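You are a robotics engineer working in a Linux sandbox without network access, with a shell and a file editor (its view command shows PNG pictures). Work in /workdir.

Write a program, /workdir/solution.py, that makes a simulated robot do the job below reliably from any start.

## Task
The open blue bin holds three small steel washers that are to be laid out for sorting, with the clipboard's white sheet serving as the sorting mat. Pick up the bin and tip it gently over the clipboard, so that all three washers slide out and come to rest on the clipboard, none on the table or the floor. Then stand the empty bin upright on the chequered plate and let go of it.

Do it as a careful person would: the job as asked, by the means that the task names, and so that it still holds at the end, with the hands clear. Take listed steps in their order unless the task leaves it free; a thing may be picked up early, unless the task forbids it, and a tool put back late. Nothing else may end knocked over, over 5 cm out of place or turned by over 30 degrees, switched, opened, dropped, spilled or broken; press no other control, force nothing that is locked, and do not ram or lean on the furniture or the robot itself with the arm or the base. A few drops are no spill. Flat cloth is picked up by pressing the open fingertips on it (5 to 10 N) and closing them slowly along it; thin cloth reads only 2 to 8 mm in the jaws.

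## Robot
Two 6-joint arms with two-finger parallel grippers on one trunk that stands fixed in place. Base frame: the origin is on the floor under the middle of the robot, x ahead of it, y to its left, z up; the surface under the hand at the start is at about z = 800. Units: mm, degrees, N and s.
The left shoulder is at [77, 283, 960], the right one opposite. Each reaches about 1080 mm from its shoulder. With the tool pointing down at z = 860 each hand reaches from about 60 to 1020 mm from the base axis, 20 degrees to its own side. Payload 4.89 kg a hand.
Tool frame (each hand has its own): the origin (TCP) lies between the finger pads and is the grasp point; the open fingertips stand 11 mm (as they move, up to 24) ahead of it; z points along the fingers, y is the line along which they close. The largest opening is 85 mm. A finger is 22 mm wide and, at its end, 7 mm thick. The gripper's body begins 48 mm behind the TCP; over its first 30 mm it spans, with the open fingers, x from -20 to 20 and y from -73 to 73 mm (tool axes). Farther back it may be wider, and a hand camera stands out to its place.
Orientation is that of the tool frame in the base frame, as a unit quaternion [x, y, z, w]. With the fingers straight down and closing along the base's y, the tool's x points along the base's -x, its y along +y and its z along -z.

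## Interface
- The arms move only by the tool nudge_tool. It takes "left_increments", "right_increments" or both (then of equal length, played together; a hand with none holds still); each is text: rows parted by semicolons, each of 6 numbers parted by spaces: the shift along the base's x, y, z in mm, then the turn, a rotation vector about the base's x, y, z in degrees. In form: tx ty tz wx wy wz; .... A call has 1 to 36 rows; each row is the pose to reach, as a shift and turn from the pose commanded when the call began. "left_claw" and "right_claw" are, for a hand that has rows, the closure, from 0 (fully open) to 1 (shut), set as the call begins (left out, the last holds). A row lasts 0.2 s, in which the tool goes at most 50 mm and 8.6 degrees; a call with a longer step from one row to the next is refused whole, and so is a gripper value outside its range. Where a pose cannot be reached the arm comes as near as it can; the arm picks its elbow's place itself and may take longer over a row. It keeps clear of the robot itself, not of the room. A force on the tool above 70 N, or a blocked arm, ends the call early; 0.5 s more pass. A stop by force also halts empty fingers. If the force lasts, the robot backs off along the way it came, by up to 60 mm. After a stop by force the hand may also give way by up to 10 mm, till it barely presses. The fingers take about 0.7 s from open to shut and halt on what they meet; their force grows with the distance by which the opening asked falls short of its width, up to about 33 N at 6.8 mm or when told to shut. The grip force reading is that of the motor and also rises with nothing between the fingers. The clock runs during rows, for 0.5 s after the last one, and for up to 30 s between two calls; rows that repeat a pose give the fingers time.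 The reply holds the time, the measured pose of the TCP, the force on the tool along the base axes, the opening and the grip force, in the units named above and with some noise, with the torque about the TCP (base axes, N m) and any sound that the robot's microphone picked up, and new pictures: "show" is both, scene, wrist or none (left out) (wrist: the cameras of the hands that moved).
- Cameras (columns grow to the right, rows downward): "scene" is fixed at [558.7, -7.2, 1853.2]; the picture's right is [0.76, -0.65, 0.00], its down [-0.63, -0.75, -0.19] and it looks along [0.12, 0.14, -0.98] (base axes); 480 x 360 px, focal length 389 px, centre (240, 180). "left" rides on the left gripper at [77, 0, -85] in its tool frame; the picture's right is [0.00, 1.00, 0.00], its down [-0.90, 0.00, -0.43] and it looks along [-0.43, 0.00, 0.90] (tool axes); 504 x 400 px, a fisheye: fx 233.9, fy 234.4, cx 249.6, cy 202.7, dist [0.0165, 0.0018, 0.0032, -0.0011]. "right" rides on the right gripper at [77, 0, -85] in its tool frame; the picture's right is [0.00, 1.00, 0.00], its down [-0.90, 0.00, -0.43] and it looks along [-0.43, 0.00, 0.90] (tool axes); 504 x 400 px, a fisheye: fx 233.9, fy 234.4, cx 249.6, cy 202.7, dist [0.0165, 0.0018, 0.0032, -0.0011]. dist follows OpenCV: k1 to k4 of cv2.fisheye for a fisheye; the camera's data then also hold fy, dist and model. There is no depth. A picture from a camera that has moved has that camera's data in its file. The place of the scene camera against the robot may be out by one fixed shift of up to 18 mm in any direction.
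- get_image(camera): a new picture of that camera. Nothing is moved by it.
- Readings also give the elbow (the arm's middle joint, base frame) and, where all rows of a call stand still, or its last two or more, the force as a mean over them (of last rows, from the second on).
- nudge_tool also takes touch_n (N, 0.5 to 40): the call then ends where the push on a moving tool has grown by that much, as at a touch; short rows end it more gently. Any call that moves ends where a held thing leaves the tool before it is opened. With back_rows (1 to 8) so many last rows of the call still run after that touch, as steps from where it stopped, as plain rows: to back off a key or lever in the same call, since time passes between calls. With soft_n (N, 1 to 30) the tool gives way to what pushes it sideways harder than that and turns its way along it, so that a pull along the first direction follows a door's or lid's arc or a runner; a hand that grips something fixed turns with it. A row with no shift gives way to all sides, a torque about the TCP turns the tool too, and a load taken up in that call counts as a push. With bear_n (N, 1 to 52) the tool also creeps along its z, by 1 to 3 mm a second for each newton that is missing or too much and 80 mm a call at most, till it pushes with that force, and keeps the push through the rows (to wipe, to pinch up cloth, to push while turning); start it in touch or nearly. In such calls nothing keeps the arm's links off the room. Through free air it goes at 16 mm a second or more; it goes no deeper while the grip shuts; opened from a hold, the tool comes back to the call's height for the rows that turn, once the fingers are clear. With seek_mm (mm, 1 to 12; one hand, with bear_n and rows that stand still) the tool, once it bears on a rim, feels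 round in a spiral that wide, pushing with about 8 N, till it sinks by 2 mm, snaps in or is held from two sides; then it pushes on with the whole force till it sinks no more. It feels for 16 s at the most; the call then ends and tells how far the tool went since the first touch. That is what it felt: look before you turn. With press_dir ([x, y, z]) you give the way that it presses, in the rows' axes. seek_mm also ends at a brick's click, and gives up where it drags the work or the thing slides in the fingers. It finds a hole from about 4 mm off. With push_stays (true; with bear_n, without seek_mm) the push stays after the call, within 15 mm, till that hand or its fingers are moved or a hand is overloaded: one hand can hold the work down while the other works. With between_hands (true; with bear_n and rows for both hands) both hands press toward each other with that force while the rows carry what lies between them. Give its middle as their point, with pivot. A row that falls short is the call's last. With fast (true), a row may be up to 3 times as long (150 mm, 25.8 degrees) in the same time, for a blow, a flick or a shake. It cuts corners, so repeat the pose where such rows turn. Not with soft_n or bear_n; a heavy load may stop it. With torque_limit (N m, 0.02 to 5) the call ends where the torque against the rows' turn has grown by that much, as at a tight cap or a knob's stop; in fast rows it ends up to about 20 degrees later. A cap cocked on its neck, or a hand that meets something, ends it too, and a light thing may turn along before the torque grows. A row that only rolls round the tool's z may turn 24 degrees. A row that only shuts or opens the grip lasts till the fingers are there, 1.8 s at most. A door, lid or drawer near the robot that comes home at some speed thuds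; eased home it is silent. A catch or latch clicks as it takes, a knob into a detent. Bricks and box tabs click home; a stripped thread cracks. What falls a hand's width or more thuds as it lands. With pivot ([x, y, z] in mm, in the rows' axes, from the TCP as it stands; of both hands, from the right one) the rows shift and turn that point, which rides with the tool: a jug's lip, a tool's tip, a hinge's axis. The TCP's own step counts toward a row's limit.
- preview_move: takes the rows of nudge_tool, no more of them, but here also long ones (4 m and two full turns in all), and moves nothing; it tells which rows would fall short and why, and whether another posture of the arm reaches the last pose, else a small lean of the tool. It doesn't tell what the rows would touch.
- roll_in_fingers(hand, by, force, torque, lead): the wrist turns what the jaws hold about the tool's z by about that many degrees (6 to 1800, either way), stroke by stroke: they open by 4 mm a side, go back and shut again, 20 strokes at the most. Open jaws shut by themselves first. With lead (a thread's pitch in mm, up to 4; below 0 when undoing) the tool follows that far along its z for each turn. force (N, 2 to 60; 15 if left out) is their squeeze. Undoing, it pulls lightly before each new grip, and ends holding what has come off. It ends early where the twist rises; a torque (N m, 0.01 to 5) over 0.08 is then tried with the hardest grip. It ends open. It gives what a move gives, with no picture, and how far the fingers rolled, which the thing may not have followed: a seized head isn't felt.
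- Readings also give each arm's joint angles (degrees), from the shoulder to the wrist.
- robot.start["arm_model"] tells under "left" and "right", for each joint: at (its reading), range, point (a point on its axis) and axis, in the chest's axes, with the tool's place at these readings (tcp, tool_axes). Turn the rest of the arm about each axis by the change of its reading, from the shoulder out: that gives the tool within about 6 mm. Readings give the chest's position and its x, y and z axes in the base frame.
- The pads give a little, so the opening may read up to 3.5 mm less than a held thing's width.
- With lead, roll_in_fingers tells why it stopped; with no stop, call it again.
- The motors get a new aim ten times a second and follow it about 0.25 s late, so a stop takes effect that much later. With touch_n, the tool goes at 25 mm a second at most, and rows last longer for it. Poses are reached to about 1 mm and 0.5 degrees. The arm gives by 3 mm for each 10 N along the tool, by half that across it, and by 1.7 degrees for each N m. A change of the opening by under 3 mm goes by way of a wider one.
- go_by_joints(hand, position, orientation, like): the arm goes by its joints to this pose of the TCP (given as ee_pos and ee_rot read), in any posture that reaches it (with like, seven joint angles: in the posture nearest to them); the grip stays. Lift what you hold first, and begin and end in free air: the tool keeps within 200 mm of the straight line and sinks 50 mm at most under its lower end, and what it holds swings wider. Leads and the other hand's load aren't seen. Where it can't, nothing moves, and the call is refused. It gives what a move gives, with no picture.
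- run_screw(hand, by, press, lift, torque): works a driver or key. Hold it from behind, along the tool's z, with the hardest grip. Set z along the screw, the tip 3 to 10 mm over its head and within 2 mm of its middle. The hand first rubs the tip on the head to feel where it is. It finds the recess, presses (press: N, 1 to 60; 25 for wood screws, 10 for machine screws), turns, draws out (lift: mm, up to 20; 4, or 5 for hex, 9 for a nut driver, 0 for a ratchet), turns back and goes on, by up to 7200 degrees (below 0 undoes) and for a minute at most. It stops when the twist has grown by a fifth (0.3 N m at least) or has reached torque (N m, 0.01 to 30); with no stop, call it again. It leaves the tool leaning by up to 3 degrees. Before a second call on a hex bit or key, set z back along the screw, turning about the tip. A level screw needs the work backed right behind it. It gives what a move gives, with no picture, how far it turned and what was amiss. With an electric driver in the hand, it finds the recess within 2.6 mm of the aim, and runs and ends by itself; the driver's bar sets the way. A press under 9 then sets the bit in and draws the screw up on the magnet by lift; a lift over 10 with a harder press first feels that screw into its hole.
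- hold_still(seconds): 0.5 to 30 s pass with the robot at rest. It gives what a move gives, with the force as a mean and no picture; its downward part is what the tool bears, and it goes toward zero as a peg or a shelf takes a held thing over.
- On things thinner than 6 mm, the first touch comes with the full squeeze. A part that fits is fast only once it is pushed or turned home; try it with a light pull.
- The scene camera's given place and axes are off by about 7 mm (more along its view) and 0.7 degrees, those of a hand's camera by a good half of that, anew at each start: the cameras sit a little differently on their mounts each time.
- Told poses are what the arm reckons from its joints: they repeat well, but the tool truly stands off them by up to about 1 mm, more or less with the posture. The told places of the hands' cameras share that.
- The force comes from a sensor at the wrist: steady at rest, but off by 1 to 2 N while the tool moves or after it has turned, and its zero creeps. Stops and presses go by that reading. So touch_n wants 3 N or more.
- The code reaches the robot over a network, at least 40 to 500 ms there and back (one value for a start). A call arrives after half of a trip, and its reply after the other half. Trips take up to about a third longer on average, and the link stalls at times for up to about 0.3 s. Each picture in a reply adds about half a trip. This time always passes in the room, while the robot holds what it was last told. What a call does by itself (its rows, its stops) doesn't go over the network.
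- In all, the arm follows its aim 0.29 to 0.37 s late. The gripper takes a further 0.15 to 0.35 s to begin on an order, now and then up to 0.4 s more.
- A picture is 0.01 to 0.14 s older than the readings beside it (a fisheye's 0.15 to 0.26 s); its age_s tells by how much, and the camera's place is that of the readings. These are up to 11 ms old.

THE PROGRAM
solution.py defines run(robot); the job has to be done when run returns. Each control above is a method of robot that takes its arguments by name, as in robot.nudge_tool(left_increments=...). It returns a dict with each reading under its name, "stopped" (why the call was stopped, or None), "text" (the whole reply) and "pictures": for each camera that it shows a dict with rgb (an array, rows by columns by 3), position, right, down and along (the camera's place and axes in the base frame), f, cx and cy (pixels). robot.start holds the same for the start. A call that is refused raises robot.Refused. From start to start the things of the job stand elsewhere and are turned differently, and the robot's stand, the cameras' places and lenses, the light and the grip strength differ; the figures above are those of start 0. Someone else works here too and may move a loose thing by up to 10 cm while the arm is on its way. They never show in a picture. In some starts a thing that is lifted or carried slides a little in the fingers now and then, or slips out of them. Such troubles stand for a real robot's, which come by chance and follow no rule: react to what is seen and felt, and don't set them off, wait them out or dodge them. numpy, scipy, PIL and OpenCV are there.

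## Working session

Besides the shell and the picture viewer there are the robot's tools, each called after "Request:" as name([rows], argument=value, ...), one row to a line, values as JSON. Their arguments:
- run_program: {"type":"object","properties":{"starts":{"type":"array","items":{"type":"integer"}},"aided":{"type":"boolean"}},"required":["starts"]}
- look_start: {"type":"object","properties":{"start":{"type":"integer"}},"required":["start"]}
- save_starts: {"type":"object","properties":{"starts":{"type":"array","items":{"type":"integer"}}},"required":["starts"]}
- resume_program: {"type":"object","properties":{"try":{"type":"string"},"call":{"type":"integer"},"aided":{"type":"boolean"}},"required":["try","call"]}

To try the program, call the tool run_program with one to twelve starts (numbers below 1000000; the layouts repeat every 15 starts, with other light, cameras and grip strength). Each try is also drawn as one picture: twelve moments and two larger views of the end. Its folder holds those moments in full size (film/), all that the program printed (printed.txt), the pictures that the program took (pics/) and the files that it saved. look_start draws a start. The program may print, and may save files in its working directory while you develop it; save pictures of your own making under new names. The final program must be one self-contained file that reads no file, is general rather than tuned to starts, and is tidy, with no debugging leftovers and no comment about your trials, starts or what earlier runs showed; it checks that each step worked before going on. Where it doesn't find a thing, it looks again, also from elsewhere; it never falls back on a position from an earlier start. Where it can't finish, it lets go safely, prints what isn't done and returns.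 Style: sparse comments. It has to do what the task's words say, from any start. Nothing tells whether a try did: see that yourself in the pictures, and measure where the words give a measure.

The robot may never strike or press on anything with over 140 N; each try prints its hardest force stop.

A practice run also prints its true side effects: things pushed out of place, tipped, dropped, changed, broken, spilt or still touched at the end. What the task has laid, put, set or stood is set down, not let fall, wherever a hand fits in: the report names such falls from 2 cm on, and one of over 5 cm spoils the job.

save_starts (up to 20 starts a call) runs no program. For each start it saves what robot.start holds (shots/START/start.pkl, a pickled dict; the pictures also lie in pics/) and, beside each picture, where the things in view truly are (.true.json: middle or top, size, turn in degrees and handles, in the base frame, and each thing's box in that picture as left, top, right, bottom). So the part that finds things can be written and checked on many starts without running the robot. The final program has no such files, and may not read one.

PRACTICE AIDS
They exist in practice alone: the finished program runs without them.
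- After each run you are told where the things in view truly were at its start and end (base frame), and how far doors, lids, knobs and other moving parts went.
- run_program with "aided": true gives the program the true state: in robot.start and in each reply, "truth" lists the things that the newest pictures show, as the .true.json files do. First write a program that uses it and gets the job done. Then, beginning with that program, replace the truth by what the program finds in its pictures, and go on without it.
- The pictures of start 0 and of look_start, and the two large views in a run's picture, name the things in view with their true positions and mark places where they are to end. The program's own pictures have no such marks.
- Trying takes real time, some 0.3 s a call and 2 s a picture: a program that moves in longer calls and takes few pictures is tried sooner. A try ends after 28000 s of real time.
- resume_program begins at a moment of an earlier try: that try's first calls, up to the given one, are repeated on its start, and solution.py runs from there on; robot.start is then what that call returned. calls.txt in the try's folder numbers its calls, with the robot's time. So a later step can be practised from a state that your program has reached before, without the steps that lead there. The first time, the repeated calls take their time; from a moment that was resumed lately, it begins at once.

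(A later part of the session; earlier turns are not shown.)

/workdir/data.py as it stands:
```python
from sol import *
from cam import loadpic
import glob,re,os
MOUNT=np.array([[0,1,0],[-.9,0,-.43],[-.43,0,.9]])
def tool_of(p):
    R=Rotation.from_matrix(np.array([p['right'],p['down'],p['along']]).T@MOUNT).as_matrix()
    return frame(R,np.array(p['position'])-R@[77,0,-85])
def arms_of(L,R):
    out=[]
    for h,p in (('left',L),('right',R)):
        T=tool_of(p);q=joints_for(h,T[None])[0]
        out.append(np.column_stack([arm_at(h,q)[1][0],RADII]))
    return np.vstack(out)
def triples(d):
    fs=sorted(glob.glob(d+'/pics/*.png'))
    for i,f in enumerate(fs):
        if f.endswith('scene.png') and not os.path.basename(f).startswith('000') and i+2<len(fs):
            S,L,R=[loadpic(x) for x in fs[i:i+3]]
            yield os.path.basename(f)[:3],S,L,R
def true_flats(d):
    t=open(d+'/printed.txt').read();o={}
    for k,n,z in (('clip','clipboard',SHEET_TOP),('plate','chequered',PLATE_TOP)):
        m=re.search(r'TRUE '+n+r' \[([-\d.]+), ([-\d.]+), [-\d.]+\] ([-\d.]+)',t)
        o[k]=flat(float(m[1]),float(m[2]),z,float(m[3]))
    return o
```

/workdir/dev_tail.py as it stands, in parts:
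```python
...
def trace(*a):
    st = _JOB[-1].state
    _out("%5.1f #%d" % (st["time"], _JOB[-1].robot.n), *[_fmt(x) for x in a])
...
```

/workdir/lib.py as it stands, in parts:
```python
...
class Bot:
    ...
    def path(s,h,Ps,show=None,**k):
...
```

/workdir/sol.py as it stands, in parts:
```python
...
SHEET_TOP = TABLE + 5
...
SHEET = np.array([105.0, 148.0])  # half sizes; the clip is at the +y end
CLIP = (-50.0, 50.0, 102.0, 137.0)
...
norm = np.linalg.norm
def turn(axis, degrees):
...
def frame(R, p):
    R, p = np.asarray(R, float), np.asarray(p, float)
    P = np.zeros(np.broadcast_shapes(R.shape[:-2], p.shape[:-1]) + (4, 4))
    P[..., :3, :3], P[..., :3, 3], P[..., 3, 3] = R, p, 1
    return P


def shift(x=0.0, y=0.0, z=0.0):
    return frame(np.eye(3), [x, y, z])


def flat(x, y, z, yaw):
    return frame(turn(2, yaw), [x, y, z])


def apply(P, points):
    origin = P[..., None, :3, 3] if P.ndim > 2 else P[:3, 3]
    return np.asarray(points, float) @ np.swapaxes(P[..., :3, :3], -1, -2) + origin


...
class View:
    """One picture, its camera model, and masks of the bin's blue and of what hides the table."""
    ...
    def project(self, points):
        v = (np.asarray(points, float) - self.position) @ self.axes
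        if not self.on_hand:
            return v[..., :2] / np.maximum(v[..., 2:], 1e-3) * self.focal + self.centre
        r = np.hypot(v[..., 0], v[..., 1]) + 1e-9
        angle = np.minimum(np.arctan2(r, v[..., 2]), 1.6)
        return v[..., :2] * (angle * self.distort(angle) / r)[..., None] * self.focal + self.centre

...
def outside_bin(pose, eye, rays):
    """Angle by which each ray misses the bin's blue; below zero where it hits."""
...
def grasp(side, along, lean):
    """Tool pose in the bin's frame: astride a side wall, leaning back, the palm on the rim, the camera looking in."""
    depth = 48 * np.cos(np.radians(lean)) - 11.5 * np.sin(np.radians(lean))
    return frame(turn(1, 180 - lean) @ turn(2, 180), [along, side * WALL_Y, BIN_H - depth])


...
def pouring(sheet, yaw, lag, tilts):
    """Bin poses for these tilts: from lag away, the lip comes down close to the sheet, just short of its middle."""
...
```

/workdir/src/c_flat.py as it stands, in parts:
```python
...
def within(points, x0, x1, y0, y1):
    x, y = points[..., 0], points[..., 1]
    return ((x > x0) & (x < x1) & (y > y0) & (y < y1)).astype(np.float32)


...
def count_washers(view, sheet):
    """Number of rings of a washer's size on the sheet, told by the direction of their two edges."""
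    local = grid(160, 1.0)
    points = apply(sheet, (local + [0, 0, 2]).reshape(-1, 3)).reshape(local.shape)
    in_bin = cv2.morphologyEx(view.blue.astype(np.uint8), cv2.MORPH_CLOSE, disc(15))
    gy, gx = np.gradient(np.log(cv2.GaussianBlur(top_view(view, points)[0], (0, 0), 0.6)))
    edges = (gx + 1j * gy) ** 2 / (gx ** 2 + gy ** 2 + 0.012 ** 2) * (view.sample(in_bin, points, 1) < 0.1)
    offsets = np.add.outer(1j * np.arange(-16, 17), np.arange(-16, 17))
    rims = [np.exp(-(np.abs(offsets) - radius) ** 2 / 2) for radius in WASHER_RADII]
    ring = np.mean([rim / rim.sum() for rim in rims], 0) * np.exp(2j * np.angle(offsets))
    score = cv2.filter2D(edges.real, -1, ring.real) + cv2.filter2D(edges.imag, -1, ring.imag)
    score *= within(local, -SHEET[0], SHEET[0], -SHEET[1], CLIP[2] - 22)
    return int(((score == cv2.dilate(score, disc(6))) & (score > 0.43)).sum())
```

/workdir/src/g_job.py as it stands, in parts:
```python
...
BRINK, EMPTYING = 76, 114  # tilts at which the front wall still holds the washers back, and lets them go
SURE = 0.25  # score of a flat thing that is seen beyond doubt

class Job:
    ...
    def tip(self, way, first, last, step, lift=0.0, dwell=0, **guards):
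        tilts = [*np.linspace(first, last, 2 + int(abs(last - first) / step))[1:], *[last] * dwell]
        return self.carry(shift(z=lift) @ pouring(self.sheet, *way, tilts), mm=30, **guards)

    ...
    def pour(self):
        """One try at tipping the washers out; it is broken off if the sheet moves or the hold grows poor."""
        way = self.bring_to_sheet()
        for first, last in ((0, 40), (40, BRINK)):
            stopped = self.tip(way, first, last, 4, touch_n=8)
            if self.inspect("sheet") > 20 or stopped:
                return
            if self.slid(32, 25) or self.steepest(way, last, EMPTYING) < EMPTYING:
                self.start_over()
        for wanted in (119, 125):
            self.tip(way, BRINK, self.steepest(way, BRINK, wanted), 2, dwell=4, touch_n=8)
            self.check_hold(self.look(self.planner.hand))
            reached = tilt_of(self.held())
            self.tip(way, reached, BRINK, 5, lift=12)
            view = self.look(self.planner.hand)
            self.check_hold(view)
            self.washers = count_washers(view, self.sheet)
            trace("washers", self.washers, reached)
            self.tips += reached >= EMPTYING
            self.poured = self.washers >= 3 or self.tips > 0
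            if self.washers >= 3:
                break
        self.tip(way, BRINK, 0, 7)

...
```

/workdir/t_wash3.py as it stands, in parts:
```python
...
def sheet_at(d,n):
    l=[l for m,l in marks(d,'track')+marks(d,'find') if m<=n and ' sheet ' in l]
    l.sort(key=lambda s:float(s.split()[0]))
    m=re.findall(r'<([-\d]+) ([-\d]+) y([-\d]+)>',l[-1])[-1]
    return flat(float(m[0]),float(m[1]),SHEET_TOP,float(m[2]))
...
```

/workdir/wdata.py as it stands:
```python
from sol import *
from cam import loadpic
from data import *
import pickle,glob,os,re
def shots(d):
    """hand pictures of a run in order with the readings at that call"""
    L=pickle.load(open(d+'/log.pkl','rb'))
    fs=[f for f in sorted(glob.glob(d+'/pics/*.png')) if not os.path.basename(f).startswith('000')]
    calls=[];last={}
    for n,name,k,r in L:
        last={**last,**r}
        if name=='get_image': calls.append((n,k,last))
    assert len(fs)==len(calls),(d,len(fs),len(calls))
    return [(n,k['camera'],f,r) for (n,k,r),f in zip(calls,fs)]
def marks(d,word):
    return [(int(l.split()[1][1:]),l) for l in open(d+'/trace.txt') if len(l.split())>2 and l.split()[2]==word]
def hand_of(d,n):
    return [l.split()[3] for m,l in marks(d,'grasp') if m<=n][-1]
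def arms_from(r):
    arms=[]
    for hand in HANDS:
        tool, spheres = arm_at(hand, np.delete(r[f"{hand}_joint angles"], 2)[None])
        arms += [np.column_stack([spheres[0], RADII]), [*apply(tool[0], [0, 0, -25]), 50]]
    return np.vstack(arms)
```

```bash
cd /workdir && cp -r src src_v4 && python3 - <<'E'
p='src/c_flat.py';s=open(p).read()
a=s.index("    score = cv2.filter2D(edges.real, -1, ring.real)")
s=s[:a]+'''    free = np.ones(edges.shape)
    for count in range(3):
        score = cv2.filter2D(edges.real * free, -1, ring.real) + cv2.filter2D(edges.imag * free, -1, ring.imag)
        score /= np.maximum(cv2.filter2D(free, -1, np.abs(ring)), 0.6)
        _, best, _, middle = cv2.minMaxLoc(score * within(local, -SHEET[0], SHEET[0], -SHEET[1], CLIP[2] - 22))
        if best < 0.42:
            return count
        cv2.circle(free, middle, 17, 0, -1)  # this one and its shadow may cover part of the next
    return 3


'''
open(p,'w').write(s)
E
tail -c 300 src/c_flat.py; head -c 100 src/d_bin.py; sh build.sh; python3 -c "import sol"; cat summ.py
```

```text
, -1, np.abs(ring)), 0.6)
        _, best, _, middle = cv2.minMaxLoc(score * within(local, -SHEET[0], SHEET[0], -SHEET[1], CLIP[2] - 22))
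        if best < 0.42:
            return count
        cv2.circle(free, middle, 17, 0, -1)  # this one and its shadow may cover part of the next
    return 3


BOX_EDGES = np.array([(i, i | bit) for i in range(8) for bit in (1, 2, 4) if not i & bit])
NOTCH = nimport sys,re,glob
for d in sorted(glob.glob('runs/%s_*'%sys.argv[1]),key=lambda d:int(d.split('start')[1])):
    L=open(d+'/trace.txt').read().splitlines();o=[]
    last=None
    for l in L:
        w=l.split()
        if len(w)>2 and w[2]=='down': o.append('down %s %s z%s'%(w[3][0],w[4],w[5]))
        if len(w)>2 and w[2]=='hold':
            m=re.findall(r'<([-\d]+) ([-\d]+) ([-\d.]+) y([-\d.]+) t([-\d.]+)',l)
            g=[float(x) for x in m[-1]];t=float(m[0][4]) if len(m)>1 else 0
            if last and (abs(g[2]-last[2])>4 or abs(g[0]-last[0])>5 or abs(g[4]-last[4])>3): o.append('[t%.0f x%+.0f z%+.0f r%+.0f]'%(t,g[0]-last[0],g[2]-last[2],g[4]-last[4]))
            if float(w[3])<.7:o.append('q'+w[3])
            last=g
        if len(w)>2 and w[2]=='closed': 
            g=[float(x) for x in re.findall(r'<([-\d]+) ([-\d]+) ([-\d.]+) y([-\d.]+) t([-\d.]+)',l)[-1]];last=None
            if float(w[3])<.7:o.append('closedq'+w[3])
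        if 'regrasp' in l: o.append('REGRASP@'+w[0])
        if 'left the tool' in l: o.append('OUT')
        if 'fell short' in l: o.append('SHORT')
        if 'refused' in l: o.append('REFUSED')
        if len(w)>2 and w[2]=='washers' : o.append('w%s/%.0f'%(w[3],float(w[4])))
        if len(w)>2 and w[2]=='result' : o.append('W%s'%(w[3]))
        if len(w)>2 and w[2]=='track' and w[-1]=='None': o.append('LOST-'+w[3])
        if len(w)>2 and w[2]=='lowered': o.append('low '+w[3][0]+' '+w[6])
    for n in ('clipboard','chequered'):
        k=[l for l in L if 'TRUE '+n in l]
        if len(k)>1: o.append('MOVED-'+n)
    print(d[5:],' '.join(o))
```

Request:
run_program(starts=[108,106,107,109,100,102], aided=true)

```text
start 108: the program ran to its end; ended at 93 s after 50 calls; force stops 0; side effects: none; picture: runs/024_start108/film.png
truly, at the start (base frame, mm): parts bin middle [680.0, -375.0, 862.0], turned 90.0 degrees; clipboard middle [570.0, -35.0, 809.0], turned 6.0 degrees; washer middle [695.0, -395.0, 805.0], turned -90.0 degrees; washer middle [680.0, -355.0, 805.0], turned -90.0 degrees; washer middle [660.0, -385.0, 805.0], turned -90.0 degrees; chequered calibration plate middle [856.0, 47.0, 810.0], turned -19.0 degrees
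truly, at the end (base frame, mm): parts bin middle [854.0, 44.0, 882.0], turned 101.0 degrees; clipboard middle [570.0, -35.0, 809.0], turned 6.0 degrees; washer middle [601.0, -54.0, 806.0], turned -47.0 degrees; washer middle [549.0, -49.0, 806.0], turned -12.0 degrees; washer middle [570.0, -61.0, 806.0], turned 22.0 degrees; chequered calibration plate middle [856.0, 47.0, 810.0], turned -19.0 degrees

start 106: the program ran to its end; ended at 203 s after 133 calls; force stops 0; side effects: none; picture: runs/024_start106/film.png
truly, at the start (base frame, mm): parts bin middle [730.0, -271.0, 862.0], turned 90.0 degrees; clipboard middle [581.0, 13.0, 809.0], turned 0.0 degrees; washer middle [745.0, -291.0, 805.0], turned -90.0 degrees; washer middle [730.0, -251.0, 805.0], turned -90.0 degrees; washer middle [710.0, -281.0, 805.0], turned -90.0 degrees; chequered calibration plate middle [914.0, 101.0, 810.0], turned -26.0 degrees; upper clamp knob middle [589.0, -646.0, 1109.0], turned to 0.0 degrees (shut 0.0, open 180.0)
truly, at the end (base frame, mm): parts bin middle [904.0, 101.0, 882.0], turned 64.0 degrees; clipboard middle [581.0, 13.0, 809.0], turned 0.0 degrees; washer middle [621.0, -30.0, 809.0], turned -26.0 degrees; washer middle [606.0, 0.0, 806.0], turned -72.0 degrees; washer middle [612.0, -30.0, 806.0], turned 63.0 degrees; chequered calibration plate middle [914.0, 101.0, 810.0], turned -26.0 degrees; camera swivel middle [530.0, -681.0, 1404.0], turned to -0.0 degrees (shut -75.0, open 30.0); depth camera middle [549.0, -670.0, 1475.0], turned to 20.0 degrees (shut 0.0, open 35.0); upper clamp knob middle [589.0, -646.0, 1109.0], turned to 0.0 degrees (shut 0.0, open 180.0)
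truly, parts that move: upper clamp knob turns from 0 (shut) to 180 (open) degrees: 0 at the start, 0 to 0 on the way, 0 at the end; camera swivel turns from -75 (shut) to 30 (open) degrees: -0 at the start, -0 to -0 on the way, -0 at the end; depth camera turns from 0 (shut) to 35 (open) degrees: 20 at the start, 20 to 20 on the way, 20 at the end

start 107: the program ran to its end; ended at 94 s after 59 calls; force stops 0; side effects: none; picture: runs/024_start107/film.png
truly, at the start (base frame, mm): parts bin middle [780.0, -39.0, 862.0], turned 90.0 degrees; clipboard middle [626.0, 208.0, 809.0], turned -3.0 degrees; washer middle [795.0, -59.0, 805.0], turned -90.0 degrees; washer middle [780.0, -19.0, 805.0], turned -90.0 degrees; washer middle [760.0, -49.0, 805.0], turned -90.0 degrees; chequered calibration plate middle [1116.0, 286.0, 810.0], turned 80.0 degrees
truly, at the end (base frame, mm): parts bin middle [1117.0, 285.0, 882.0], turned 125.0 degrees; clipboard middle [626.0, 208.0, 809.0], turned -3.0 degrees; washer middle [647.0, 188.0, 806.0], turned 27.0 degrees; washer middle [601.0, 203.0, 806.0], turned 15.0 degrees; washer middle [627.0, 203.0, 806.0], turned 34.0 degrees; chequered calibration plate middle [1116.0, 286.0, 810.0], turned 80.0 degrees; camera swivel middle [580.0, -681.0, 1404.0], turned to -0.0 degrees (shut -75.0, open 30.0); depth camera middle [599.0, -670.0, 1475.0], turned to 20.0 degrees (shut 0.0, open 35.0); upper clamp knob middle [639.0, -645.0, 1109.0], turned to 0.0 degrees (shut 0.0, open 180.0)
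truly, parts that move: camera swivel turns from -75 (shut) to 30 (open) degrees: -0 at the start, -0 to -0 on the way, -0 at the end; depth camera turns from 0 (shut) to 35 (open) degrees: 20 at the start, 20 to 20 on the way, 20 at the end; upper clamp knob turns from 0 (shut) to 180 (open) degrees: 0 at the start, 0 to 0 on the way, 0 at the end

start 109: the program ran to its end; ended at 159 s after 76 calls; force stops 0; side effects: none; picture: runs/024_start109/film.png
truly, at the start (base frame, mm): parts bin middle [828.0, -140.0, 862.0], turned 90.0 degrees; clipboard middle [629.0, 187.0, 809.0], turned -126.0 degrees; washer middle [843.0, -160.0, 805.0], turned -90.0 degrees; washer middle [828.0, -120.0, 805.0], turned -90.0 degrees; washer middle [808.0, -150.0, 805.0], turned -90.0 degrees; chequered calibration plate middle [1093.0, 244.0, 810.0], turned 142.0 degrees
truly, at the end (base frame, mm): parts bin middle [1068.0, 250.0, 882.0], turned 51.0 degrees; clipboard middle [629.0, 187.0, 809.0], turned -126.0 degrees; washer middle [574.0, 163.0, 808.0], turned 153.0 degrees; washer middle [586.0, 170.0, 806.0], turned 6.0 degrees; washer middle [571.0, 198.0, 806.0], turned -28.0 degrees; chequered calibration plate middle [1093.0, 244.0, 810.0], turned 141.0 degrees; camera swivel middle [530.0, -731.0, 1404.0], turned to -0.0 degrees (shut -75.0, open 30.0)
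truly, parts that move: camera swivel turns from -75 (shut) to 30 (open) degrees: -0 at the start, -0 to -0 on the way, -0 at the end

start 100: the program ran to its end; ended at 81 s after 54 calls; force stops 0; side effects: none; picture: runs/024_start100/film.png
truly, at the start (base frame, mm): parts bin middle [680.0, -179.0, 862.0], turned 90.0 degrees; clipboard middle [555.0, 73.0, 809.0], turned -162.0 degrees; washer middle [695.0, -199.0, 805.0], turned -90.0 degrees; washer middle [680.0, -159.0, 805.0], turned -90.0 degrees; washer middle [660.0, -189.0, 805.0], turned -90.0 degrees; chequered calibration plate middle [876.0, 178.0, 810.0], turned 126.0 degrees
truly, at the end (base frame, mm): parts bin middle [878.0, 175.0, 882.0], turned 35.0 degrees; clipboard middle [555.0, 73.0, 809.0], turned -162.0 degrees; washer middle [565.0, 89.0, 806.0], turned -15.0 degrees; washer middle [512.0, 110.0, 806.0], turned 16.0 degrees; washer middle [539.0, 87.0, 806.0], turned 46.0 degrees; chequered calibration plate middle [876.0, 178.0, 810.0], turned 126.0 degrees; camera swivel middle [480.0, -681.0, 1404.0], turned to -0.0 degrees (shut -75.0, open 30.0); upper clamp knob middle [539.0, -646.0, 1109.0], turned to 0.0 degrees (shut 0.0, open 180.0); depth camera middle [499.0, -670.0, 1475.0], turned to 20.0 degrees (shut 0.0, open 35.0)
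truly, parts that move: camera swivel turns from -75 (shut) to 30 (open) degrees: -0 at the start, -0 to -0 on the way, -0 at the end; upper clamp knob turns from 0 (shut) to 180 (open) degrees: 0 at the start, 0 to 0 on the way, 0 at the end; depth camera turns from 0 (shut) to 35 (open) degrees: 20 at the start, 20 to 20 on the way, 20 at the end

start 102: the program ran to its end; ended at 72 s after 49 calls; force stops 0; side effects: none; picture: runs/024_start102/film.png
truly, at the start (base frame, mm): parts bin middle [670.0, 187.0, 862.0], turned -90.0 degrees; clipboard middle [659.0, -232.0, 809.0], turned -115.0 degrees; washer middle [655.0, 207.0, 805.0], turned 90.0 degrees; washer middle [670.0, 167.0, 805.0], turned 90.0 degrees; washer middle [690.0, 197.0, 805.0], turned 90.0 degrees; chequered calibration plate middle [349.0, 22.0, 810.0], turned -89.0 degrees; yellow cylinder middle [330.0, -453.0, 896.0], turned 90.0 degrees
truly, at the end (base frame, mm): parts bin middle [346.0, 23.0, 882.0], turned -179.0 degrees; clipboard middle [659.0, -232.0, 809.0], turned -115.0 degrees; washer middle [667.0, -233.0, 806.0], turned -60.0 degrees; washer middle [616.0, -211.0, 806.0], turned -29.0 degrees; washer middle [635.0, -226.0, 806.0], turned 32.0 degrees; chequered calibration plate middle [349.0, 22.0, 810.0], turned -89.0 degrees; yellow cylinder middle [330.0, -453.0, 896.0], turned 90.0 degrees
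```

```bash
cd /workdir && python3 summ.py 024; grep -v "TRUE" runs/024_start106/trace.txt | cut -c1-190 | head -120
```

```text
024_start100 down T -4.45 z894.00 w3/120 low T 820.8 W3
024_start102 down T 3.24 z893.70 w3/119 low T 820.2 W3
024_start106 down T -0.18 z894.20 REGRASP@35.7 down T -0.80 z894.20 [t2 x+6 z+30 r+2] [t1 x+0 z+10 r+0] low T 800.8 REGRASP@74.7 down T 0.50 z894.30 low T 800.7 REGRASP@95.0 down T 0.57 z894.50 OUT REGRASP@118.8 down T -0.25 z894.10 [t115 x-3 z-0 r+4] w3/115 low T 820.9 W3
024_start107 down T -5.12 z895.10 w1/117 w1/124 [t1 x+1 z+5 r-1] low T 821.3 W3
024_start108 down T -4.66 z894.10 w3/119 low T 819.9 W3
024_start109 down T -2.74 z893.80 REGRASP@38.3 down T 1.42 z893.60 [t3 x+0 z+8 r-3] [t42 x-2 z+5 r-2] [t115 x+3 z+1 r+4] [t71 x+0 z+1 r+5] w2/115 [t112 x+1 z+3 r+9] [t70 x+1 z+1 r+6] w1/112 low T 820.9 W3
  0.0 #0 find bin 0.94 <727 -275 y0>
  0.0 #0 find sheet 1.16 <578 0 y0>
  0.0 #0 find plate 1.09 <914 92 y154>
  0.0 #0 grasp left <-15 72 93.7 y-180.0 t142.0 r0.0> <727 -275 y0> <578 0 y0> <914 92 y154> [1063.8, 341.2]
  0.0 #0 travel right 0.00
  7.5 #1 travel left 0.15
 16.2 #4 refit 1.00 <726 -266 800.7 y0.5 t0.2 r-0.0>
 21.4 #6 down True -0.18 894.20
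 21.4 #7 refit 1.00 <726 -266 801.3 y0.5 t0.2 r0.1>
 24.3 #9 closed 1.00 <726 -261 801.1 y1.0 t0.2 r0.2> <-14 68 93.4 y179.5 t142.3 r0.5> 3.30
 27.4 #11 travel left 0.32
 35.7 #13 regrasp
 35.7 #16 track sheet 1.29 1.29 <578 4 y0>
 35.7 #16 track plate 1.36 1.36 <914 92 y154>
 35.7 #16 find bin 0.93 <716 -271 807.1 y-3.4 t1.1 r-1.0>
 35.7 #16 grasp left <-15 72 93.7 y-180.0 t142.0 r0.0> <716 -271 807.1 y-3.4 t1.1 r-1.0> <578 4 y0> <914 92 y154> [1063.8, 341.2]
 35.7 #16 travel left 0.15
 46.9 #19 refit 1.00 <718 -267 801.1 y-2.8 t0.2 r0.1>
 52.1 #21 down True -0.80 894.20
 52.1 #22 refit 1.00 <719 -267 800.8 y-2.7 t0.1 r0.1>
 54.7 #24 closed 1.00 <719 -267 801.2 y-2.5 t0.5 r0.4> <-16 72 93.1 y179.8 t142.2 r0.8> 3.30
 56.8 #28 hold 1.00 <721 -264 859.1 y-1.8 t1.7 r1.7> <-16 72 93.9 y179.3 t142.0 r1.9>
 56.8 #28 track sheet 0.46 0.46 <574 12 y0>
 56.8 #28 to sheet 5.92 (73.19 [-0.0, 0.0, -0.0])
 60.5 #30 hold 1.00 <640 -149 831.2 y36.0 t1.6 r0.4> <-10 71 124.2 y179.3 t143.6 r2.1>
 61.8 #34 hold 0.99 <640 -149 831.1 y36.1 t1.7 r0.5> <-9 71 124.0 y179.2 t143.6 r2.2>
 61.8 #34 track sheet 0.58 0.58 <574 8 y1>
 66.7 #37 hold 0.99 <728 -276 851.0 y0.2 t0.7 r0.4> <-9 73 134.2 y179.1 t143.9 r2.4>
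 70.8 #38 stopped stopped in row 16 (left hand): the force on the tool changed by as much as was asked; the commanded 
 70.8 #38 lowered True <728 -278 800.8 y0.2 t0.4 r-0.4>
 74.7 #40 regrasp
 74.7 #43 track sheet 0.54 0.54 <574 8 y0>
 74.7 #43 track plate 1.02 1.02 <906 104 y154>
 74.7 #43 grasp left <-15 72 93.7 y-180.0 t142.0 r0.0> <728 -278 800.8 y0.2 t0.4 r-0.4> <574 8 y0> <906 104 y154> [1063.8, 341.2]
 74.7 #43 travel left 0.15
 78.3 #45 refit 1.00 <728 -277 800.1 y0.4 t0.3 r-0.0>
 82.5 #46 down True 0.50 894.30
 82.5 #47 refit 1.00 <728 -277 800.2 y0.5 t0.2 r0.2>
 85.1 #49 closed 1.00 <728 -275 800.4 y0.7 t0.3 r0.3> <-15 71 94.1 y179.7 t142.0 r0.6> 3.30
 87.3 #53 hold 1.00 <726 -267 805.4 y0.8 t3.7 r3.7> <-14 73 145.7 y179.5 t141.6 r3.5>
 89.0 #54 track sheet 0.54 0.54 <574 8 y0>
 91.1 #55 stopped stopped in row 6 (left hand): the force on the tool changed by as much as was asked; the commanded p
 91.1 #55 lowered True <727 -273 800.7 y0.7 t0.1 r-0.1>
 95.0 #57 regrasp
 95.0 #60 track sheet 0.53 0.53 <574 8 y0>
 95.0 #60 track plate 1.03 1.03 <906 104 y154>
 95.0 #60 grasp left <-15 72 93.7 y-180.0 t142.0 r0.0> <727 -273 800.7 y0.7 t0.1 r-0.1> <574 8 y0> <906 104 y154> [1063.8, 341.2]
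 95.0 #60 travel left 0.15
 98.5 #62 refit 1.00 <727 -273 800.4 y1.0 t0.3 r-0.2>
102.6 #63 down True 0.57 894.50
102.6 #64 refit 1.00 <727 -273 800.2 y1.1 t0.1 r0.1>
105.5 #66 closed 1.00 <727 -272 800.2 y1.2 t0.2 r0.1> <-14 72 94.5 y179.6 t142.1 r0.8> 3.30
107.5 #70 hold 0.97 <724 -271 800.8 y2.5 t0.9 r0.8> <-10 73 156.2 y178.4 t141.6 r1.1>
109.0 #71 stopped stopped in row 1 (left hand): the held thing left the tool; the commanded pose is now the measured o
111.2 #72 travel left 0.00
118.8 #74 regrasp
118.8 #77 track sheet 1.28 1.28 <578 4 y0>
118.8 #77 track plate 1.36 1.36 <914 92 y154>
118.8 #77 find bin 0.93 <722 -274 807.9 y1.9 t0.6 r-0.5>
118.8 #77 grasp left <-15 72 93.7 y-180.0 t142.0 r0.0> <722 -274 807.9 y1.9 t0.6 r-0.5> <578 4 y0> <914 92 y154> [1063.8, 341.2]
118.8 #77 travel left 0.15
129.6 #80 refit 1.00 <725 -272 800.4 y2.6 t0.4 r0.1>
135.0 #82 down True -0.25 894.10
135.0 #83 refit 1.00 <726 -273 800.2 y2.7 t0.1 r0.1>
138.0 #85 closed 1.00 <725 -273 800.4 y2.8 t0.5 r0.5> <-15 72 93.9 y179.8 t142.4 r0.8> 3.30
140.1 #89 hold 1.00 <727 -270 859.4 y3.3 t1.8 r1.8> <-16 72 93.6 y179.2 t142.2 r2.0>
140.1 #89 track sheet 0.51 0.51 <574 8 y0>
140.1 #89 to sheet 7.07 (63.30 [-0.0, 0.0, -0.0])
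143.3 #91 hold 0.98 <636 -143 860.8 y35.3 t0.4 r0.1> <-16 72 94.4 y179.4 t142.2 r2.0>
145.8 #95 hold 0.95 <561 -33 862.3 y63.7 t0.4 r-0.3> <-17 71 94.5 y179.4 t142.2 r1.6>
145.8 #95 track sheet 0.07 0.07 <574 8 y0>
149.8 #99 hold 0.84 <534 -86 918.2 y63.5 t39.8 r0.0> <-17 70 95.2 y179.0 t142.1 r1.8>
149.8 #99 track sheet 0.31 0.31 <574 8 y0>
153.9 #103 hold 1.00 <522 -112 947.4 y63.5 t75.8 r0.2> <-17 71 95.7 y178.9 t142.2 r1.6>
153.9 #103 track sheet 0.21 0.21 <574 8 y0>
161.1 #105 hold 1.00 <558 -40 968.3 y63.4 t115.0 r0.1> <-20 71 95.5 y179.1 t146.5 r1.6>
163.7 #107 hold 1.00 <521 -112 962.0 y63.5 t76.0 r-0.6> <-19 71 96.6 y179.1 t146.6 r1.5>
163.7 #107 washers 3 114.95
167.0 #111 hold 0.96 <561 -31 862.3 y63.1 t2.2 r0.5> <-19 70 96.0 y179.4 t149.0 r1.8>
167.0 #111 track plate 1.09 1.09 <902 100 y154>
167.0 #111 to plate 2.94 <902 100 y-26>
170.7 #113 hold 1.00 <598 53 861.9 y112.4 t0.2 r0.2> <-20 70 95.4 y179.3 t149.0 r2.0>
173.5 #115 hold 1.00 <639 112 858.5 y156.7 t0.1 r0.1> <-21 70 99.4 y179.4 t149.0 r1.9>
176.4 #117 hold 1.00 <689 147 861.9 y-159.1 t0.5 r-0.5> <-23 71 100.2 y179.6 t149.0 r1.5>
179.3 #119 hold 1.00 <750 154 862.4 y-114.6 t0.3 r-0.2> <-22 73 99.9 y179.5 t148.8 r1.4>
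182.2 #121 hold 1.00 <824 135 861.7 y-70.4 t0.4 r0.1> <-21 73 99.7 y179.5 t148.6 r1.6>
185.0 #125 hold 1.00 <902 101 861.7 y-25.8 t0.5 r0.5> <-19 73 99.1 y179.6 t148.4 r1.8>
185.0 #125 track plate 0.11 0.11 <902 100 y154>
189.3 #126 stopped stopped in row 14 (left hand): the force on the tool changed by as much as was asked; the commanded 
189.3 #126 lowered True <901 101 820.9 y-25.9 t0.1 r-0.1>
193.8 #129 refit 1.00 <900 104 821.9 y-25.4 t0.5 r0.5>
193.8 #129 travel left 0.02
201.8 #133 track plate 0.02 0.03 <902 100 y154>
201.8 #133 last fit 1.00 8.09
201.8 #133 result 3 [3.1, 2.9, 1.9] <900 104 821.9 y-25.4 t0.5 r0.5>
```

```bash
cd /workdir && grep -v "TRUE" runs/024_start109/trace.txt | cut -c1-190 | head -80
```

```text
  0.0 #0 find bin 0.93 <827 -144 y0>
  0.0 #0 find sheet 0.81 <626 188 y-126>
  0.0 #0 find plate 0.98 <1098 248 y142>
  0.0 #0 grasp left <-40 -72 93.7 y-180.0 t142.0 r0.0> <827 -144 y0> <626 188 y-126> <1098 248 y142> [1153.0, 499.5]
  0.0 #0 travel right 0.00
  7.7 #1 travel left 0.15
 16.4 #4 refit 1.00 <828 -138 803.5 y0.7 t0.8 r0.7>
 21.5 #5 down True -2.74 893.80
 21.5 #6 refit 1.00 <827 -138 804.2 y0.4 t0.5 r0.5>
 24.9 #8 closed 1.00 <825 -137 805.9 y2.2 t1.6 r0.8> <-41 -72 88.1 y178.5 t140.7 r-0.0> 3.20
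 29.1 #10 travel left 0.51
 38.3 #12 regrasp
 38.3 #15 track sheet 0.72 0.72 <626 188 y-126>
 38.3 #15 track plate 1.13 1.13 <1086 244 y142>
 38.3 #15 find bin 0.92 <805 -123 801.3 y7.7 t0.7 r0.6>
 38.3 #15 grasp left <-40 -72 93.7 y-180.0 t142.0 r0.0> <805 -123 801.3 y7.7 t0.7 r0.6> <626 188 y-126> <1086 244 y142> [1153.0, 499.5]
 38.3 #15 travel left 0.15
 51.0 #18 refit 1.00 <805 -119 798.9 y7.7 t0.6 r0.5>
 56.2 #19 down True 1.42 893.60
 56.2 #20 refit 1.00 <805 -119 798.3 y7.6 t0.6 r0.5>
 59.5 #22 closed 1.00 <805 -118 798.5 y8.9 t1.0 r0.9> <-42 -72 95.9 y178.7 t142.1 r0.2> 3.20
 62.4 #26 hold 1.00 <806 -120 859.2 y8.9 t1.2 r-1.1> <-43 -72 94.8 y178.8 t141.7 r-0.6>
 62.4 #26 track sheet 0.40 0.40 <618 192 y-125>
 62.4 #26 to sheet 4.51 (128.93 [-74.1, 30.3, -0.0])
 67.7 #28 hold 1.00 <715 -3 859.0 y52.3 t0.6 r-0.1> <-43 -71 97.8 y178.7 t140.5 r-0.7>
 71.1 #30 hold 1.00 <633 101 862.8 y90.4 t0.3 r-0.2> <-42 -71 96.0 y178.7 t140.6 r-0.9>
 74.5 #34 hold 1.00 <552 204 853.1 y128.8 t2.6 r0.7> <-42 -71 103.9 y178.8 t137.9 r-0.3>
 74.5 #34 track sheet 0.21 0.21 <618 192 y-125>
 81.2 #38 hold 1.00 <628 143 915.4 y129.2 t41.9 r0.4> <-44 -70 109.1 y178.4 t135.9 r-0.3>
 81.2 #38 track sheet 0.42 0.42 <622 188 y-126>
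 87.2 #42 hold 1.00 <680 108 946.4 y129.0 t76.3 r0.6> <-48 -69 109.7 y178.0 t135.4 r-0.0>
 87.2 #42 track sheet 0.39 0.39 <622 188 y-126>
 96.5 #44 hold 1.00 <631 170 969.2 y129.3 t115.1 r-0.7> <-45 -70 110.4 y178.5 t139.6 r-0.1>
 99.9 #46 hold 1.00 <677 111 954.3 y129.1 t71.2 r0.4> <-45 -69 111.0 y178.1 t144.4 r-0.1>
 99.9 #46 washers 2 115.13
108.2 #48 hold 1.00 <630 171 961.5 y128.8 t111.9 r0.4> <-44 -70 113.7 y178.2 t153.5 r0.3>
111.8 #50 hold 0.95 <675 113 950.8 y128.7 t70.2 r-0.5> <-43 -70 114.4 y178.5 t159.2 r0.5>
111.8 #50 washers 1 111.89
115.8 #54 hold 0.96 <555 204 863.4 y128.4 t0.5 r-0.2> <-41 -71 114.3 y178.8 t160.0 r0.4>
115.8 #54 track plate 1.09 1.09 <1094 248 y142>
115.8 #54 to plate 5.41 <1070 252 y-38>
121.1 #56 hold 0.94 <690 215 858.4 y178.3 t1.8 r-0.2> <-42 -71 116.4 y178.4 t157.7 r-0.2>
124.8 #58 hold 0.93 <819 228 861.3 y-132.5 t0.3 r-0.2> <-43 -73 116.2 y178.6 t157.6 r-0.3>
128.6 #60 hold 0.95 <953 239 860.7 y-82.8 t0.5 r0.3> <-43 -73 117.8 y178.8 t157.9 r0.1>
132.2 #64 hold 0.94 <1070 249 862.7 y-37.8 t0.5 r-0.2> <-45 -72 116.6 y178.6 t157.8 r0.2>
132.2 #64 track plate 0.13 0.13 <1094 248 y142>
138.1 #65 stopped stopped in row 14 (left hand): the force on the tool changed by as much as was asked; the commanded 
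138.1 #65 lowered True <1071 251 820.9 y-37.9 t0.9 r0.8>
142.9 #68 refit 1.00 <1068 255 821.5 y-39.1 t0.7 r0.6>
142.9 #68 travel left 0.00
151.5 #72 track sheet 0.71 0.71 <626 188 y-126>
151.5 #72 recount 20 3
151.5 #72 travel left 0.00
156.9 #76 track plate 0.02 0.03 <1094 248 y142>
156.9 #76 last fit 1.00 10.35
156.9 #76 result 3 [24.4, 10.4, 1.5] <1068 255 821.5 y-39.1 t0.7 r0.6>
```

```bash
cd /workdir && cat > t_ov.py <<'E'
from wdata import *
import itertools,sys
for f in sorted(glob.glob('runs/0[12]*/log.pkl')):
    d=os.path.dirname(f)
    if not os.path.exists(d+'/trace.txt'): continue
    L=pickle.load(open(f,'rb'));ws=marks(d,'washers')
    if not ws: continue
    W=None
    for n,name,k,r in L:
        t=[x for x in r.get('truth') or [] if x['name']=='washer']
        if len(t)==3: W=t
    if W is None: continue
    c=np.array([x['centre'] for x in W],float)
    dm=min(np.hypot(*(a-b)[:2]) for a,b in itertools.combinations(c,2))
    sh=sheet_at(d,ws[-1][0]);way=[l for m,l in marks(d,'to') if ' sheet ' in l and m<=ws[0][0]][-1]
    yaw=float(re.search(r'\(([-\d.]+)',way).group(1))
    loc=(c-apply(sh,[0,-15,0]))@turn(2,yaw)
    loc=loc[np.argsort(loc[:,1])]
    print(d[5:],'%4.0f'%dm,'z',c[:,2].max(),'reach',ws[0][1].split()[4],'n',len(ws),'regr',len(marks(d,'regrasp')),loc[:,:2].round().astype(int).tolist())
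E
python3 t_ov.py
```

```text
Traceback (most recent call last):
  File "/workdir/t_ov.py", line 15, in <module>
    sh=sheet_at(d,ws[-1][0]);way=[l for m,l in marks(d,'to') if ' sheet ' in l and m<=ws[0][0]][-1]
       ^^^^^^^^
NameError: name 'sheet_at' is not defined
```

```bash
cd /workdir && sed -i '1a from t_wash import sheet_at' t_ov.py && python3 t_ov.py
```

```text
014_start10   32 z 806.0 reach 115.52 n 1 regr 0 [[-3, -19], [14, 7], [-7, 31]]
015_start15   20 z 808.0 reach 116.47 n 1 regr 0 [[-10, -49], [-4, -19], [-10, 0]]
015_start16   26 z 806.0 reach 115.86 n 1 regr 0 [[12, -31], [16, -5], [-3, 20]]
015_start17   31 z 806.0 reach 115.55 n 1 regr 0 [[-7, -34], [15, -5], [-4, 18]]
015_start18   27 z 806.0 reach 115.88 n 1 regr 0 [[-2, -26], [11, -1], [-6, 23]]
015_start19   26 z 806.0 reach 115.93 n 1 regr 1 [[-8, -24], [-6, 2], [11, 29]]
015_start20   25 z 806.0 reach 115.90 n 1 regr 0 [[-4, -25], [10, -4], [14, 24]]
015_start21   23 z 806.0 reach 115.68 n 1 regr 0 [[-5, -34], [-5, -11], [-2, 14]]
015_start22   24 z 806.0 reach 114.84 n 1 regr 0 [[16, -30], [0, -7], [-3, 17]]
015_start23   26 z 806.0 reach 115.75 n 1 regr 0 [[-10, -30], [8, -7], [12, 19]]
015_start24   23 z 806.0 reach 116.37 n 1 regr 0 [[16, -2], [18, 21], [15, 44]]
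015_start26   22 z 807.0 reach 116.10 n 1 regr 0 [[-18, -27], [-22, -1], [-21, 21]]
015_start27   15 z 808.0 reach 115.38 n 1 regr 2 [[-8, -50], [2, -39], [7, -17]]
016_start25   25 z 806.0 reach 117.55 n 1 regr 0 [[0, -11], [10, 33], [-15, 39]]
017_start30   24 z 806.0 reach 118.24 n 1 regr 3 [[-37, -33], [-2, -8], [-9, 15]]
017_start31   32 z 806.0 reach 116.38 n 1 regr 9 [[227, 61], [224, 93], [168, 124]]
017_start32   25 z 806.0 reach 119.21 n 2 regr 1 [[2, -26], [0, -1], [3, 30]]
017_start34   24 z 806.0 reach 118.53 n 1 regr 1 [[17, -19], [1, 7], [0, 31]]
017_start35   45 z 806.0 reach 118.89 n 1 regr 0 [[-3, -36], [22, 1], [-7, 47]]
017_start36   29 z 806.0 reach 117.08 n 1 regr 1 [[-24, -48], [4, -44], [-7, -13]]
017_start37   24 z 806.0 reach 120.08 n 1 regr 1 [[11, -35], [-15, -11], [-4, 11]]
017_start38   25 z 806.0 reach 118.63 n 1 regr 1 [[5, -32], [7, -7], [6, 18]]
017_start39   26 z 806.0 reach 119.74 n 1 regr 0 [[-2, -1], [14, 19], [-5, 51]]
017_start43   25 z 806.0 reach 118.84 n 2 regr 0 [[-10, -27], [-1, -3], [16, 27]]
018_start48   25 z 806.0 reach 118.78 n 1 regr 0 [[-3, -38], [-3, -14], [-2, 11]]
019_start45   26 z 806.0 reach 118.77 n 1 regr 1 [[29, -36], [0, -7], [-1, 19]]
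019_start46   28 z 806.0 reach 115.26 n 2 regr 2 [[25, -36], [24, -7], [16, 31]]
019_start47   21 z 808.0 reach 118.64 n 1 regr 10 [[-19, -49], [-14, -28], [14, -9]]
019_start50   31 z 806.0 reach 119.03 n 1 regr 3 [[26, -28], [16, 1], [-1, 33]]
019_start51   26 z 806.0 reach 118.21 n 1 regr 0 [[8, -25], [6, 1], [-15, 33]]
019_start52   21 z 808.0 reach 118.42 n 1 regr 0 [[-4, -41], [2, -11], [-5, 9]]
019_start53   29 z 806.0 reach 118.61 n 2 regr 0 [[2, -40], [17, -13], [1, 12]]
019_start54   32 z 806.0 reach 91.03 n 2 regr 0 [[19, -17], [18, 16], [15, 47]]
019_start55   24 z 806.0 reach 117.21 n 1 regr 4 [[24, 7], [30, 30], [16, 91]]
019_start56   23 z 806.0 reach 119.35 n 1 regr 10 [[18, 42], [-12, 49], [6, 64]]
019_start57   33 z 806.0 reach 118.48 n 1 regr 0 [[17, -25], [-7, -2], [16, 24]]
020_start62   23 z 806.0 reach 118.70 n 1 regr 1 [[-6, -27], [-8, -4], [-7, 24]]
021_start47   30 z 806.0 reach 104.70 n 4 regr 6 [[-8, -34], [35, -11], [27, 19]]
021_start49   12 z 808.0 reach 119.55 n 2 regr 4 [[-3, -37], [7, -30], [-60, 14]]
021_start56   25 z 806.0 reach 113.64 n 1 regr 1 [[17, -41], [1, -18], [-2, 7]]
021_start60   26 z 806.0 reach 118.57 n 1 regr 1 [[19, -27], [23, 0], [16, 25]]
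021_start61   25 z 825.0 reach 103.73 n 2 regr 0 [[292, -369], [-6, -12], [-6, 13]]
021_start63   30 z 806.0 reach 119.64 n 1 regr 1 [[-16, -43], [17, -10], [16, 20]]
021_start65   25 z 806.0 reach 109.88 n 1 regr 0 [[18, -26], [18, 4], [18, 29]]
021_start66   25 z 806.0 reach 118.91 n 1 regr 1 [[-4, -33], [-4, -8], [-7, 17]]
021_start67   26 z 806.0 reach 118.88 n 1 regr 1 [[-10, -31], [-11, -5], [5, 20]]
021_start68   27 z 806.0 reach 119.46 n 1 regr 1 [[11, -34], [-5, -11], [-5, 15]]
021_start72   24 z 806.0 reach 119.60 n 1 regr 1 [[-6, -30], [11, -4], [15, 20]]
021_start74   27 z 806.0 reach 118.44 n 1 regr 1 [[3, -6], [16, 18], [-6, 37]]
022_start61   22 z 807.0 reach 99.91 n 3 regr 0 [[34, -38], [-9, -19], [27, -17]]
022_start77   19 z 808.0 reach 90.99 n 3 regr 0 [[26, -44], [14, -29], [-7, -27]]
024_start100   26 z 806.0 reach 119.91 n 1 regr 0 [[-5, -16], [-7, 10], [15, 37]]
024_start102   24 z 806.0 reach 119.06 n 1 regr 0 [[14, -24], [-4, 4], [-7, 28]]
024_start106    9 z 809.0 reach 114.95 n 1 regr 4 [[1, -52], [-3, -44], [21, -25]]
024_start107   25 z 806.0 reach 116.60 n 2 regr 0 [[3, -22], [18, -2], [18, 24]]
024_start108   24 z 806.0 reach 119.02 n 1 regr 0 [[17, -29], [-4, -5], [-4, 19]]
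024_start109   14 z 808.0 reach 115.13 n 2 regr 1 [[25, 29], [-6, 35], [-4, 49]]
```

```bash
cd /workdir && cat > t_vis.py <<'E'
from sol import *
import json
pic=json.load(open('runs/023_start106/pics/037_left.json'))
print({k:v for k,v in pic.items() if k in('f','cx','cy','fy')})
CAM=frame(np.array([[0,1,0],[-.9,0,-.43],[-.43,0,.9]]).T,[77,0,-85])
sheet=flat(0,15,SHEET_TOP,0)
xs=np.arange(-80,140,2.)
for along,lean in((-15,38),(-40,38),(-15,45),(-20,30),(-40,22),(-40,12),(-60,38)):
    row=[]
    for tilt,lift in ((76,12),(76,30),(70,12),(64,12),(58,12),(52,12),(46,12)):
      res=[]
      for lag in (0,160):
        b=shift(z=lift)@pouring(sheet,0,np.array([0,lag,0.]),tilt)[0]
        c=b@grasp(1,along,lean)@CAM
        p=dict(pic,rgb=np.zeros((400,504,3)),position=c[:3,3],right=c[:3,0],down=c[:3,1],along=c[:3,2])
        v=View.__new__(View);v.position=c[:3,3];v.axes=Rotation.from_matrix(c[:3,:3]).as_matrix();v.focal=np.array([234.,234]);v.centre=np.array([250,202.]);v.on_hand=True;v.dist=np.array(pic['dist'])
        ok=np.ones(len(xs),bool)
        for y in (-35,0,35):
            P=np.column_stack([xs,0*xs+y,0*xs+SHEET_TOP]);uv=v.project(P)
            r=P-v.position;r/=norm(r,axis=1)[:,None]
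            ok&=(uv[:,1]>1)&(norm(uv-v.centre,axis=1)<245)&(outside_bin(b,v.position,r)>0.01)
        res.append('%d..%d'%(xs[ok].min(),xs[ok].max()) if ok.any() else '-')
      row.append('%d/%d:%s'%(tilt,lift,'|'.join(res)))
    print(along,lean,'  '.join(row))
E
python3 t_vis.py
```

```text
{'f': 233.9, 'cx': 249.6, 'cy': 202.7, 'fy': 234.4}
-15 38 76/12:-60..26|-60..28  76/30:-72..22|-72..22  70/12:-52..36|-52..38  64/12:-38..52|-38..56  58/12:-20..70|-18..76  52/12:2..94|2..102  46/12:24..120|26..130
-40 38 76/12:-52..14|-52..14  76/30:-62..10|-62..10  70/12:-44..24|-44..26  64/12:-28..40|-28..42  58/12:-10..58|-10..64  52/12:10..82|10..88  46/12:34..108|34..118
-15 45 76/12:-58..54|-58..54  76/30:-68..50|-68..52  70/12:-50..64|-50..66  64/12:-34..82|-34..86  58/12:-16..104|-16..108  52/12:6..128|6..136  46/12:28..138|28..138
-20 30 76/12:-62..-6|-62..-4  76/30:-76..-14|-76..-12  70/12:-54..2|-54..4  64/12:-40..16|-38..20  58/12:-20..34|-20..40  52/12:0..56|0..64  46/12:22..80|24..90
-40 22 76/12:-58..-52|-58..-52  76/30:-70..-64|-70..-62  70/12:-50..-44|-50..-42  64/12:-34..-30|-34..-26  58/12:-16..-12|-16..-6  52/12:4..10|6..18  46/12:28..34|28..44
-40 12 76/12:-|-  76/30:-|-  70/12:-|-  64/12:-|-  58/12:-|-  52/12:-|-  46/12:-|-
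-60 38 76/12:-48..4|-48..4  76/30:-56..-2|-56..0  70/12:-38..14|-38..16  64/12:-24..30|-24..32  58/12:-4..48|-4..54  52/12:16..72|16..78  46/12:40..98|40..106
```

```bash
cd /workdir && python3 - <<'E'
p='src/g_job.py';s=open(p).read()
s=s.replace("""SURE = 0.25""","""GLANCE = 64  # tilt at which the hand's camera sees past the lip to where they land
SURE = 0.25""",1)
s=s.replace("self.tip(way, reached, BRINK, 5, lift=12)","self.tip(way, reached, GLANCE, 5, lift=12)",1)
s=s.replace("self.tip(way, BRINK, 0, 7)","self.tip(way, GLANCE, 0, 7)",1)
open(p,'w').write(s)
p='src/c_flat.py';s=open(p).read()
s=s.replace('''"""Number of rings of a washer's size on the sheet, told by the direction of their two edges."""''','''"""Number of rings of a washer's size on the sheet, up to three, told by the direction of their two edges."""''')
open(p,'w').write(s)
E
sh build.sh; python3 final.py; diff final_v1.py solution.py; cp solution.py final_v2.py
```

```text
unused global _
1206 lines; trace False False False
304c304
<     """Number of rings of a washer's size on the sheet, told by the direction of their two edges."""
---
>     """Number of rings of a washer's size on the sheet, up to three, told by the direction of their two edges."""
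313,315c313,321
<     score = cv2.filter2D(edges.real, -1, ring.real) + cv2.filter2D(edges.imag, -1, ring.imag)
<     score *= within(local, -SHEET[0], SHEET[0], -SHEET[1], CLIP[2] - 22)
<     return int(((score == cv2.dilate(score, disc(6))) & (score > 0.43)).sum())
---
>     free = np.ones(edges.shape)
>     for count in range(3):
>         score = cv2.filter2D(edges.real * free, -1, ring.real) + cv2.filter2D(edges.imag * free, -1, ring.imag)
>         score /= np.maximum(cv2.filter2D(free, -1, np.abs(ring)), 0.6)
>         _, best, _, middle = cv2.minMaxLoc(score * within(local, -SHEET[0], SHEET[0], -SHEET[1], CLIP[2] - 22))
>         if best < 0.42:
>             return count
>         cv2.circle(free, middle, 17, 0, -1)  # this one and its shadow may cover part of the next
>     return 3
755a762
> GLANCE = 64  # tilt at which the hand's camera sees past the lip to where they land
1098c1105
<             self.tip(way, reached, BRINK, 5, lift=12)
---
>             self.tip(way, reached, GLANCE, 5, lift=12)
1106c1113
<         self.tip(way, BRINK, 0, 7)
---
>         self.tip(way, GLANCE, 0, 7)
```

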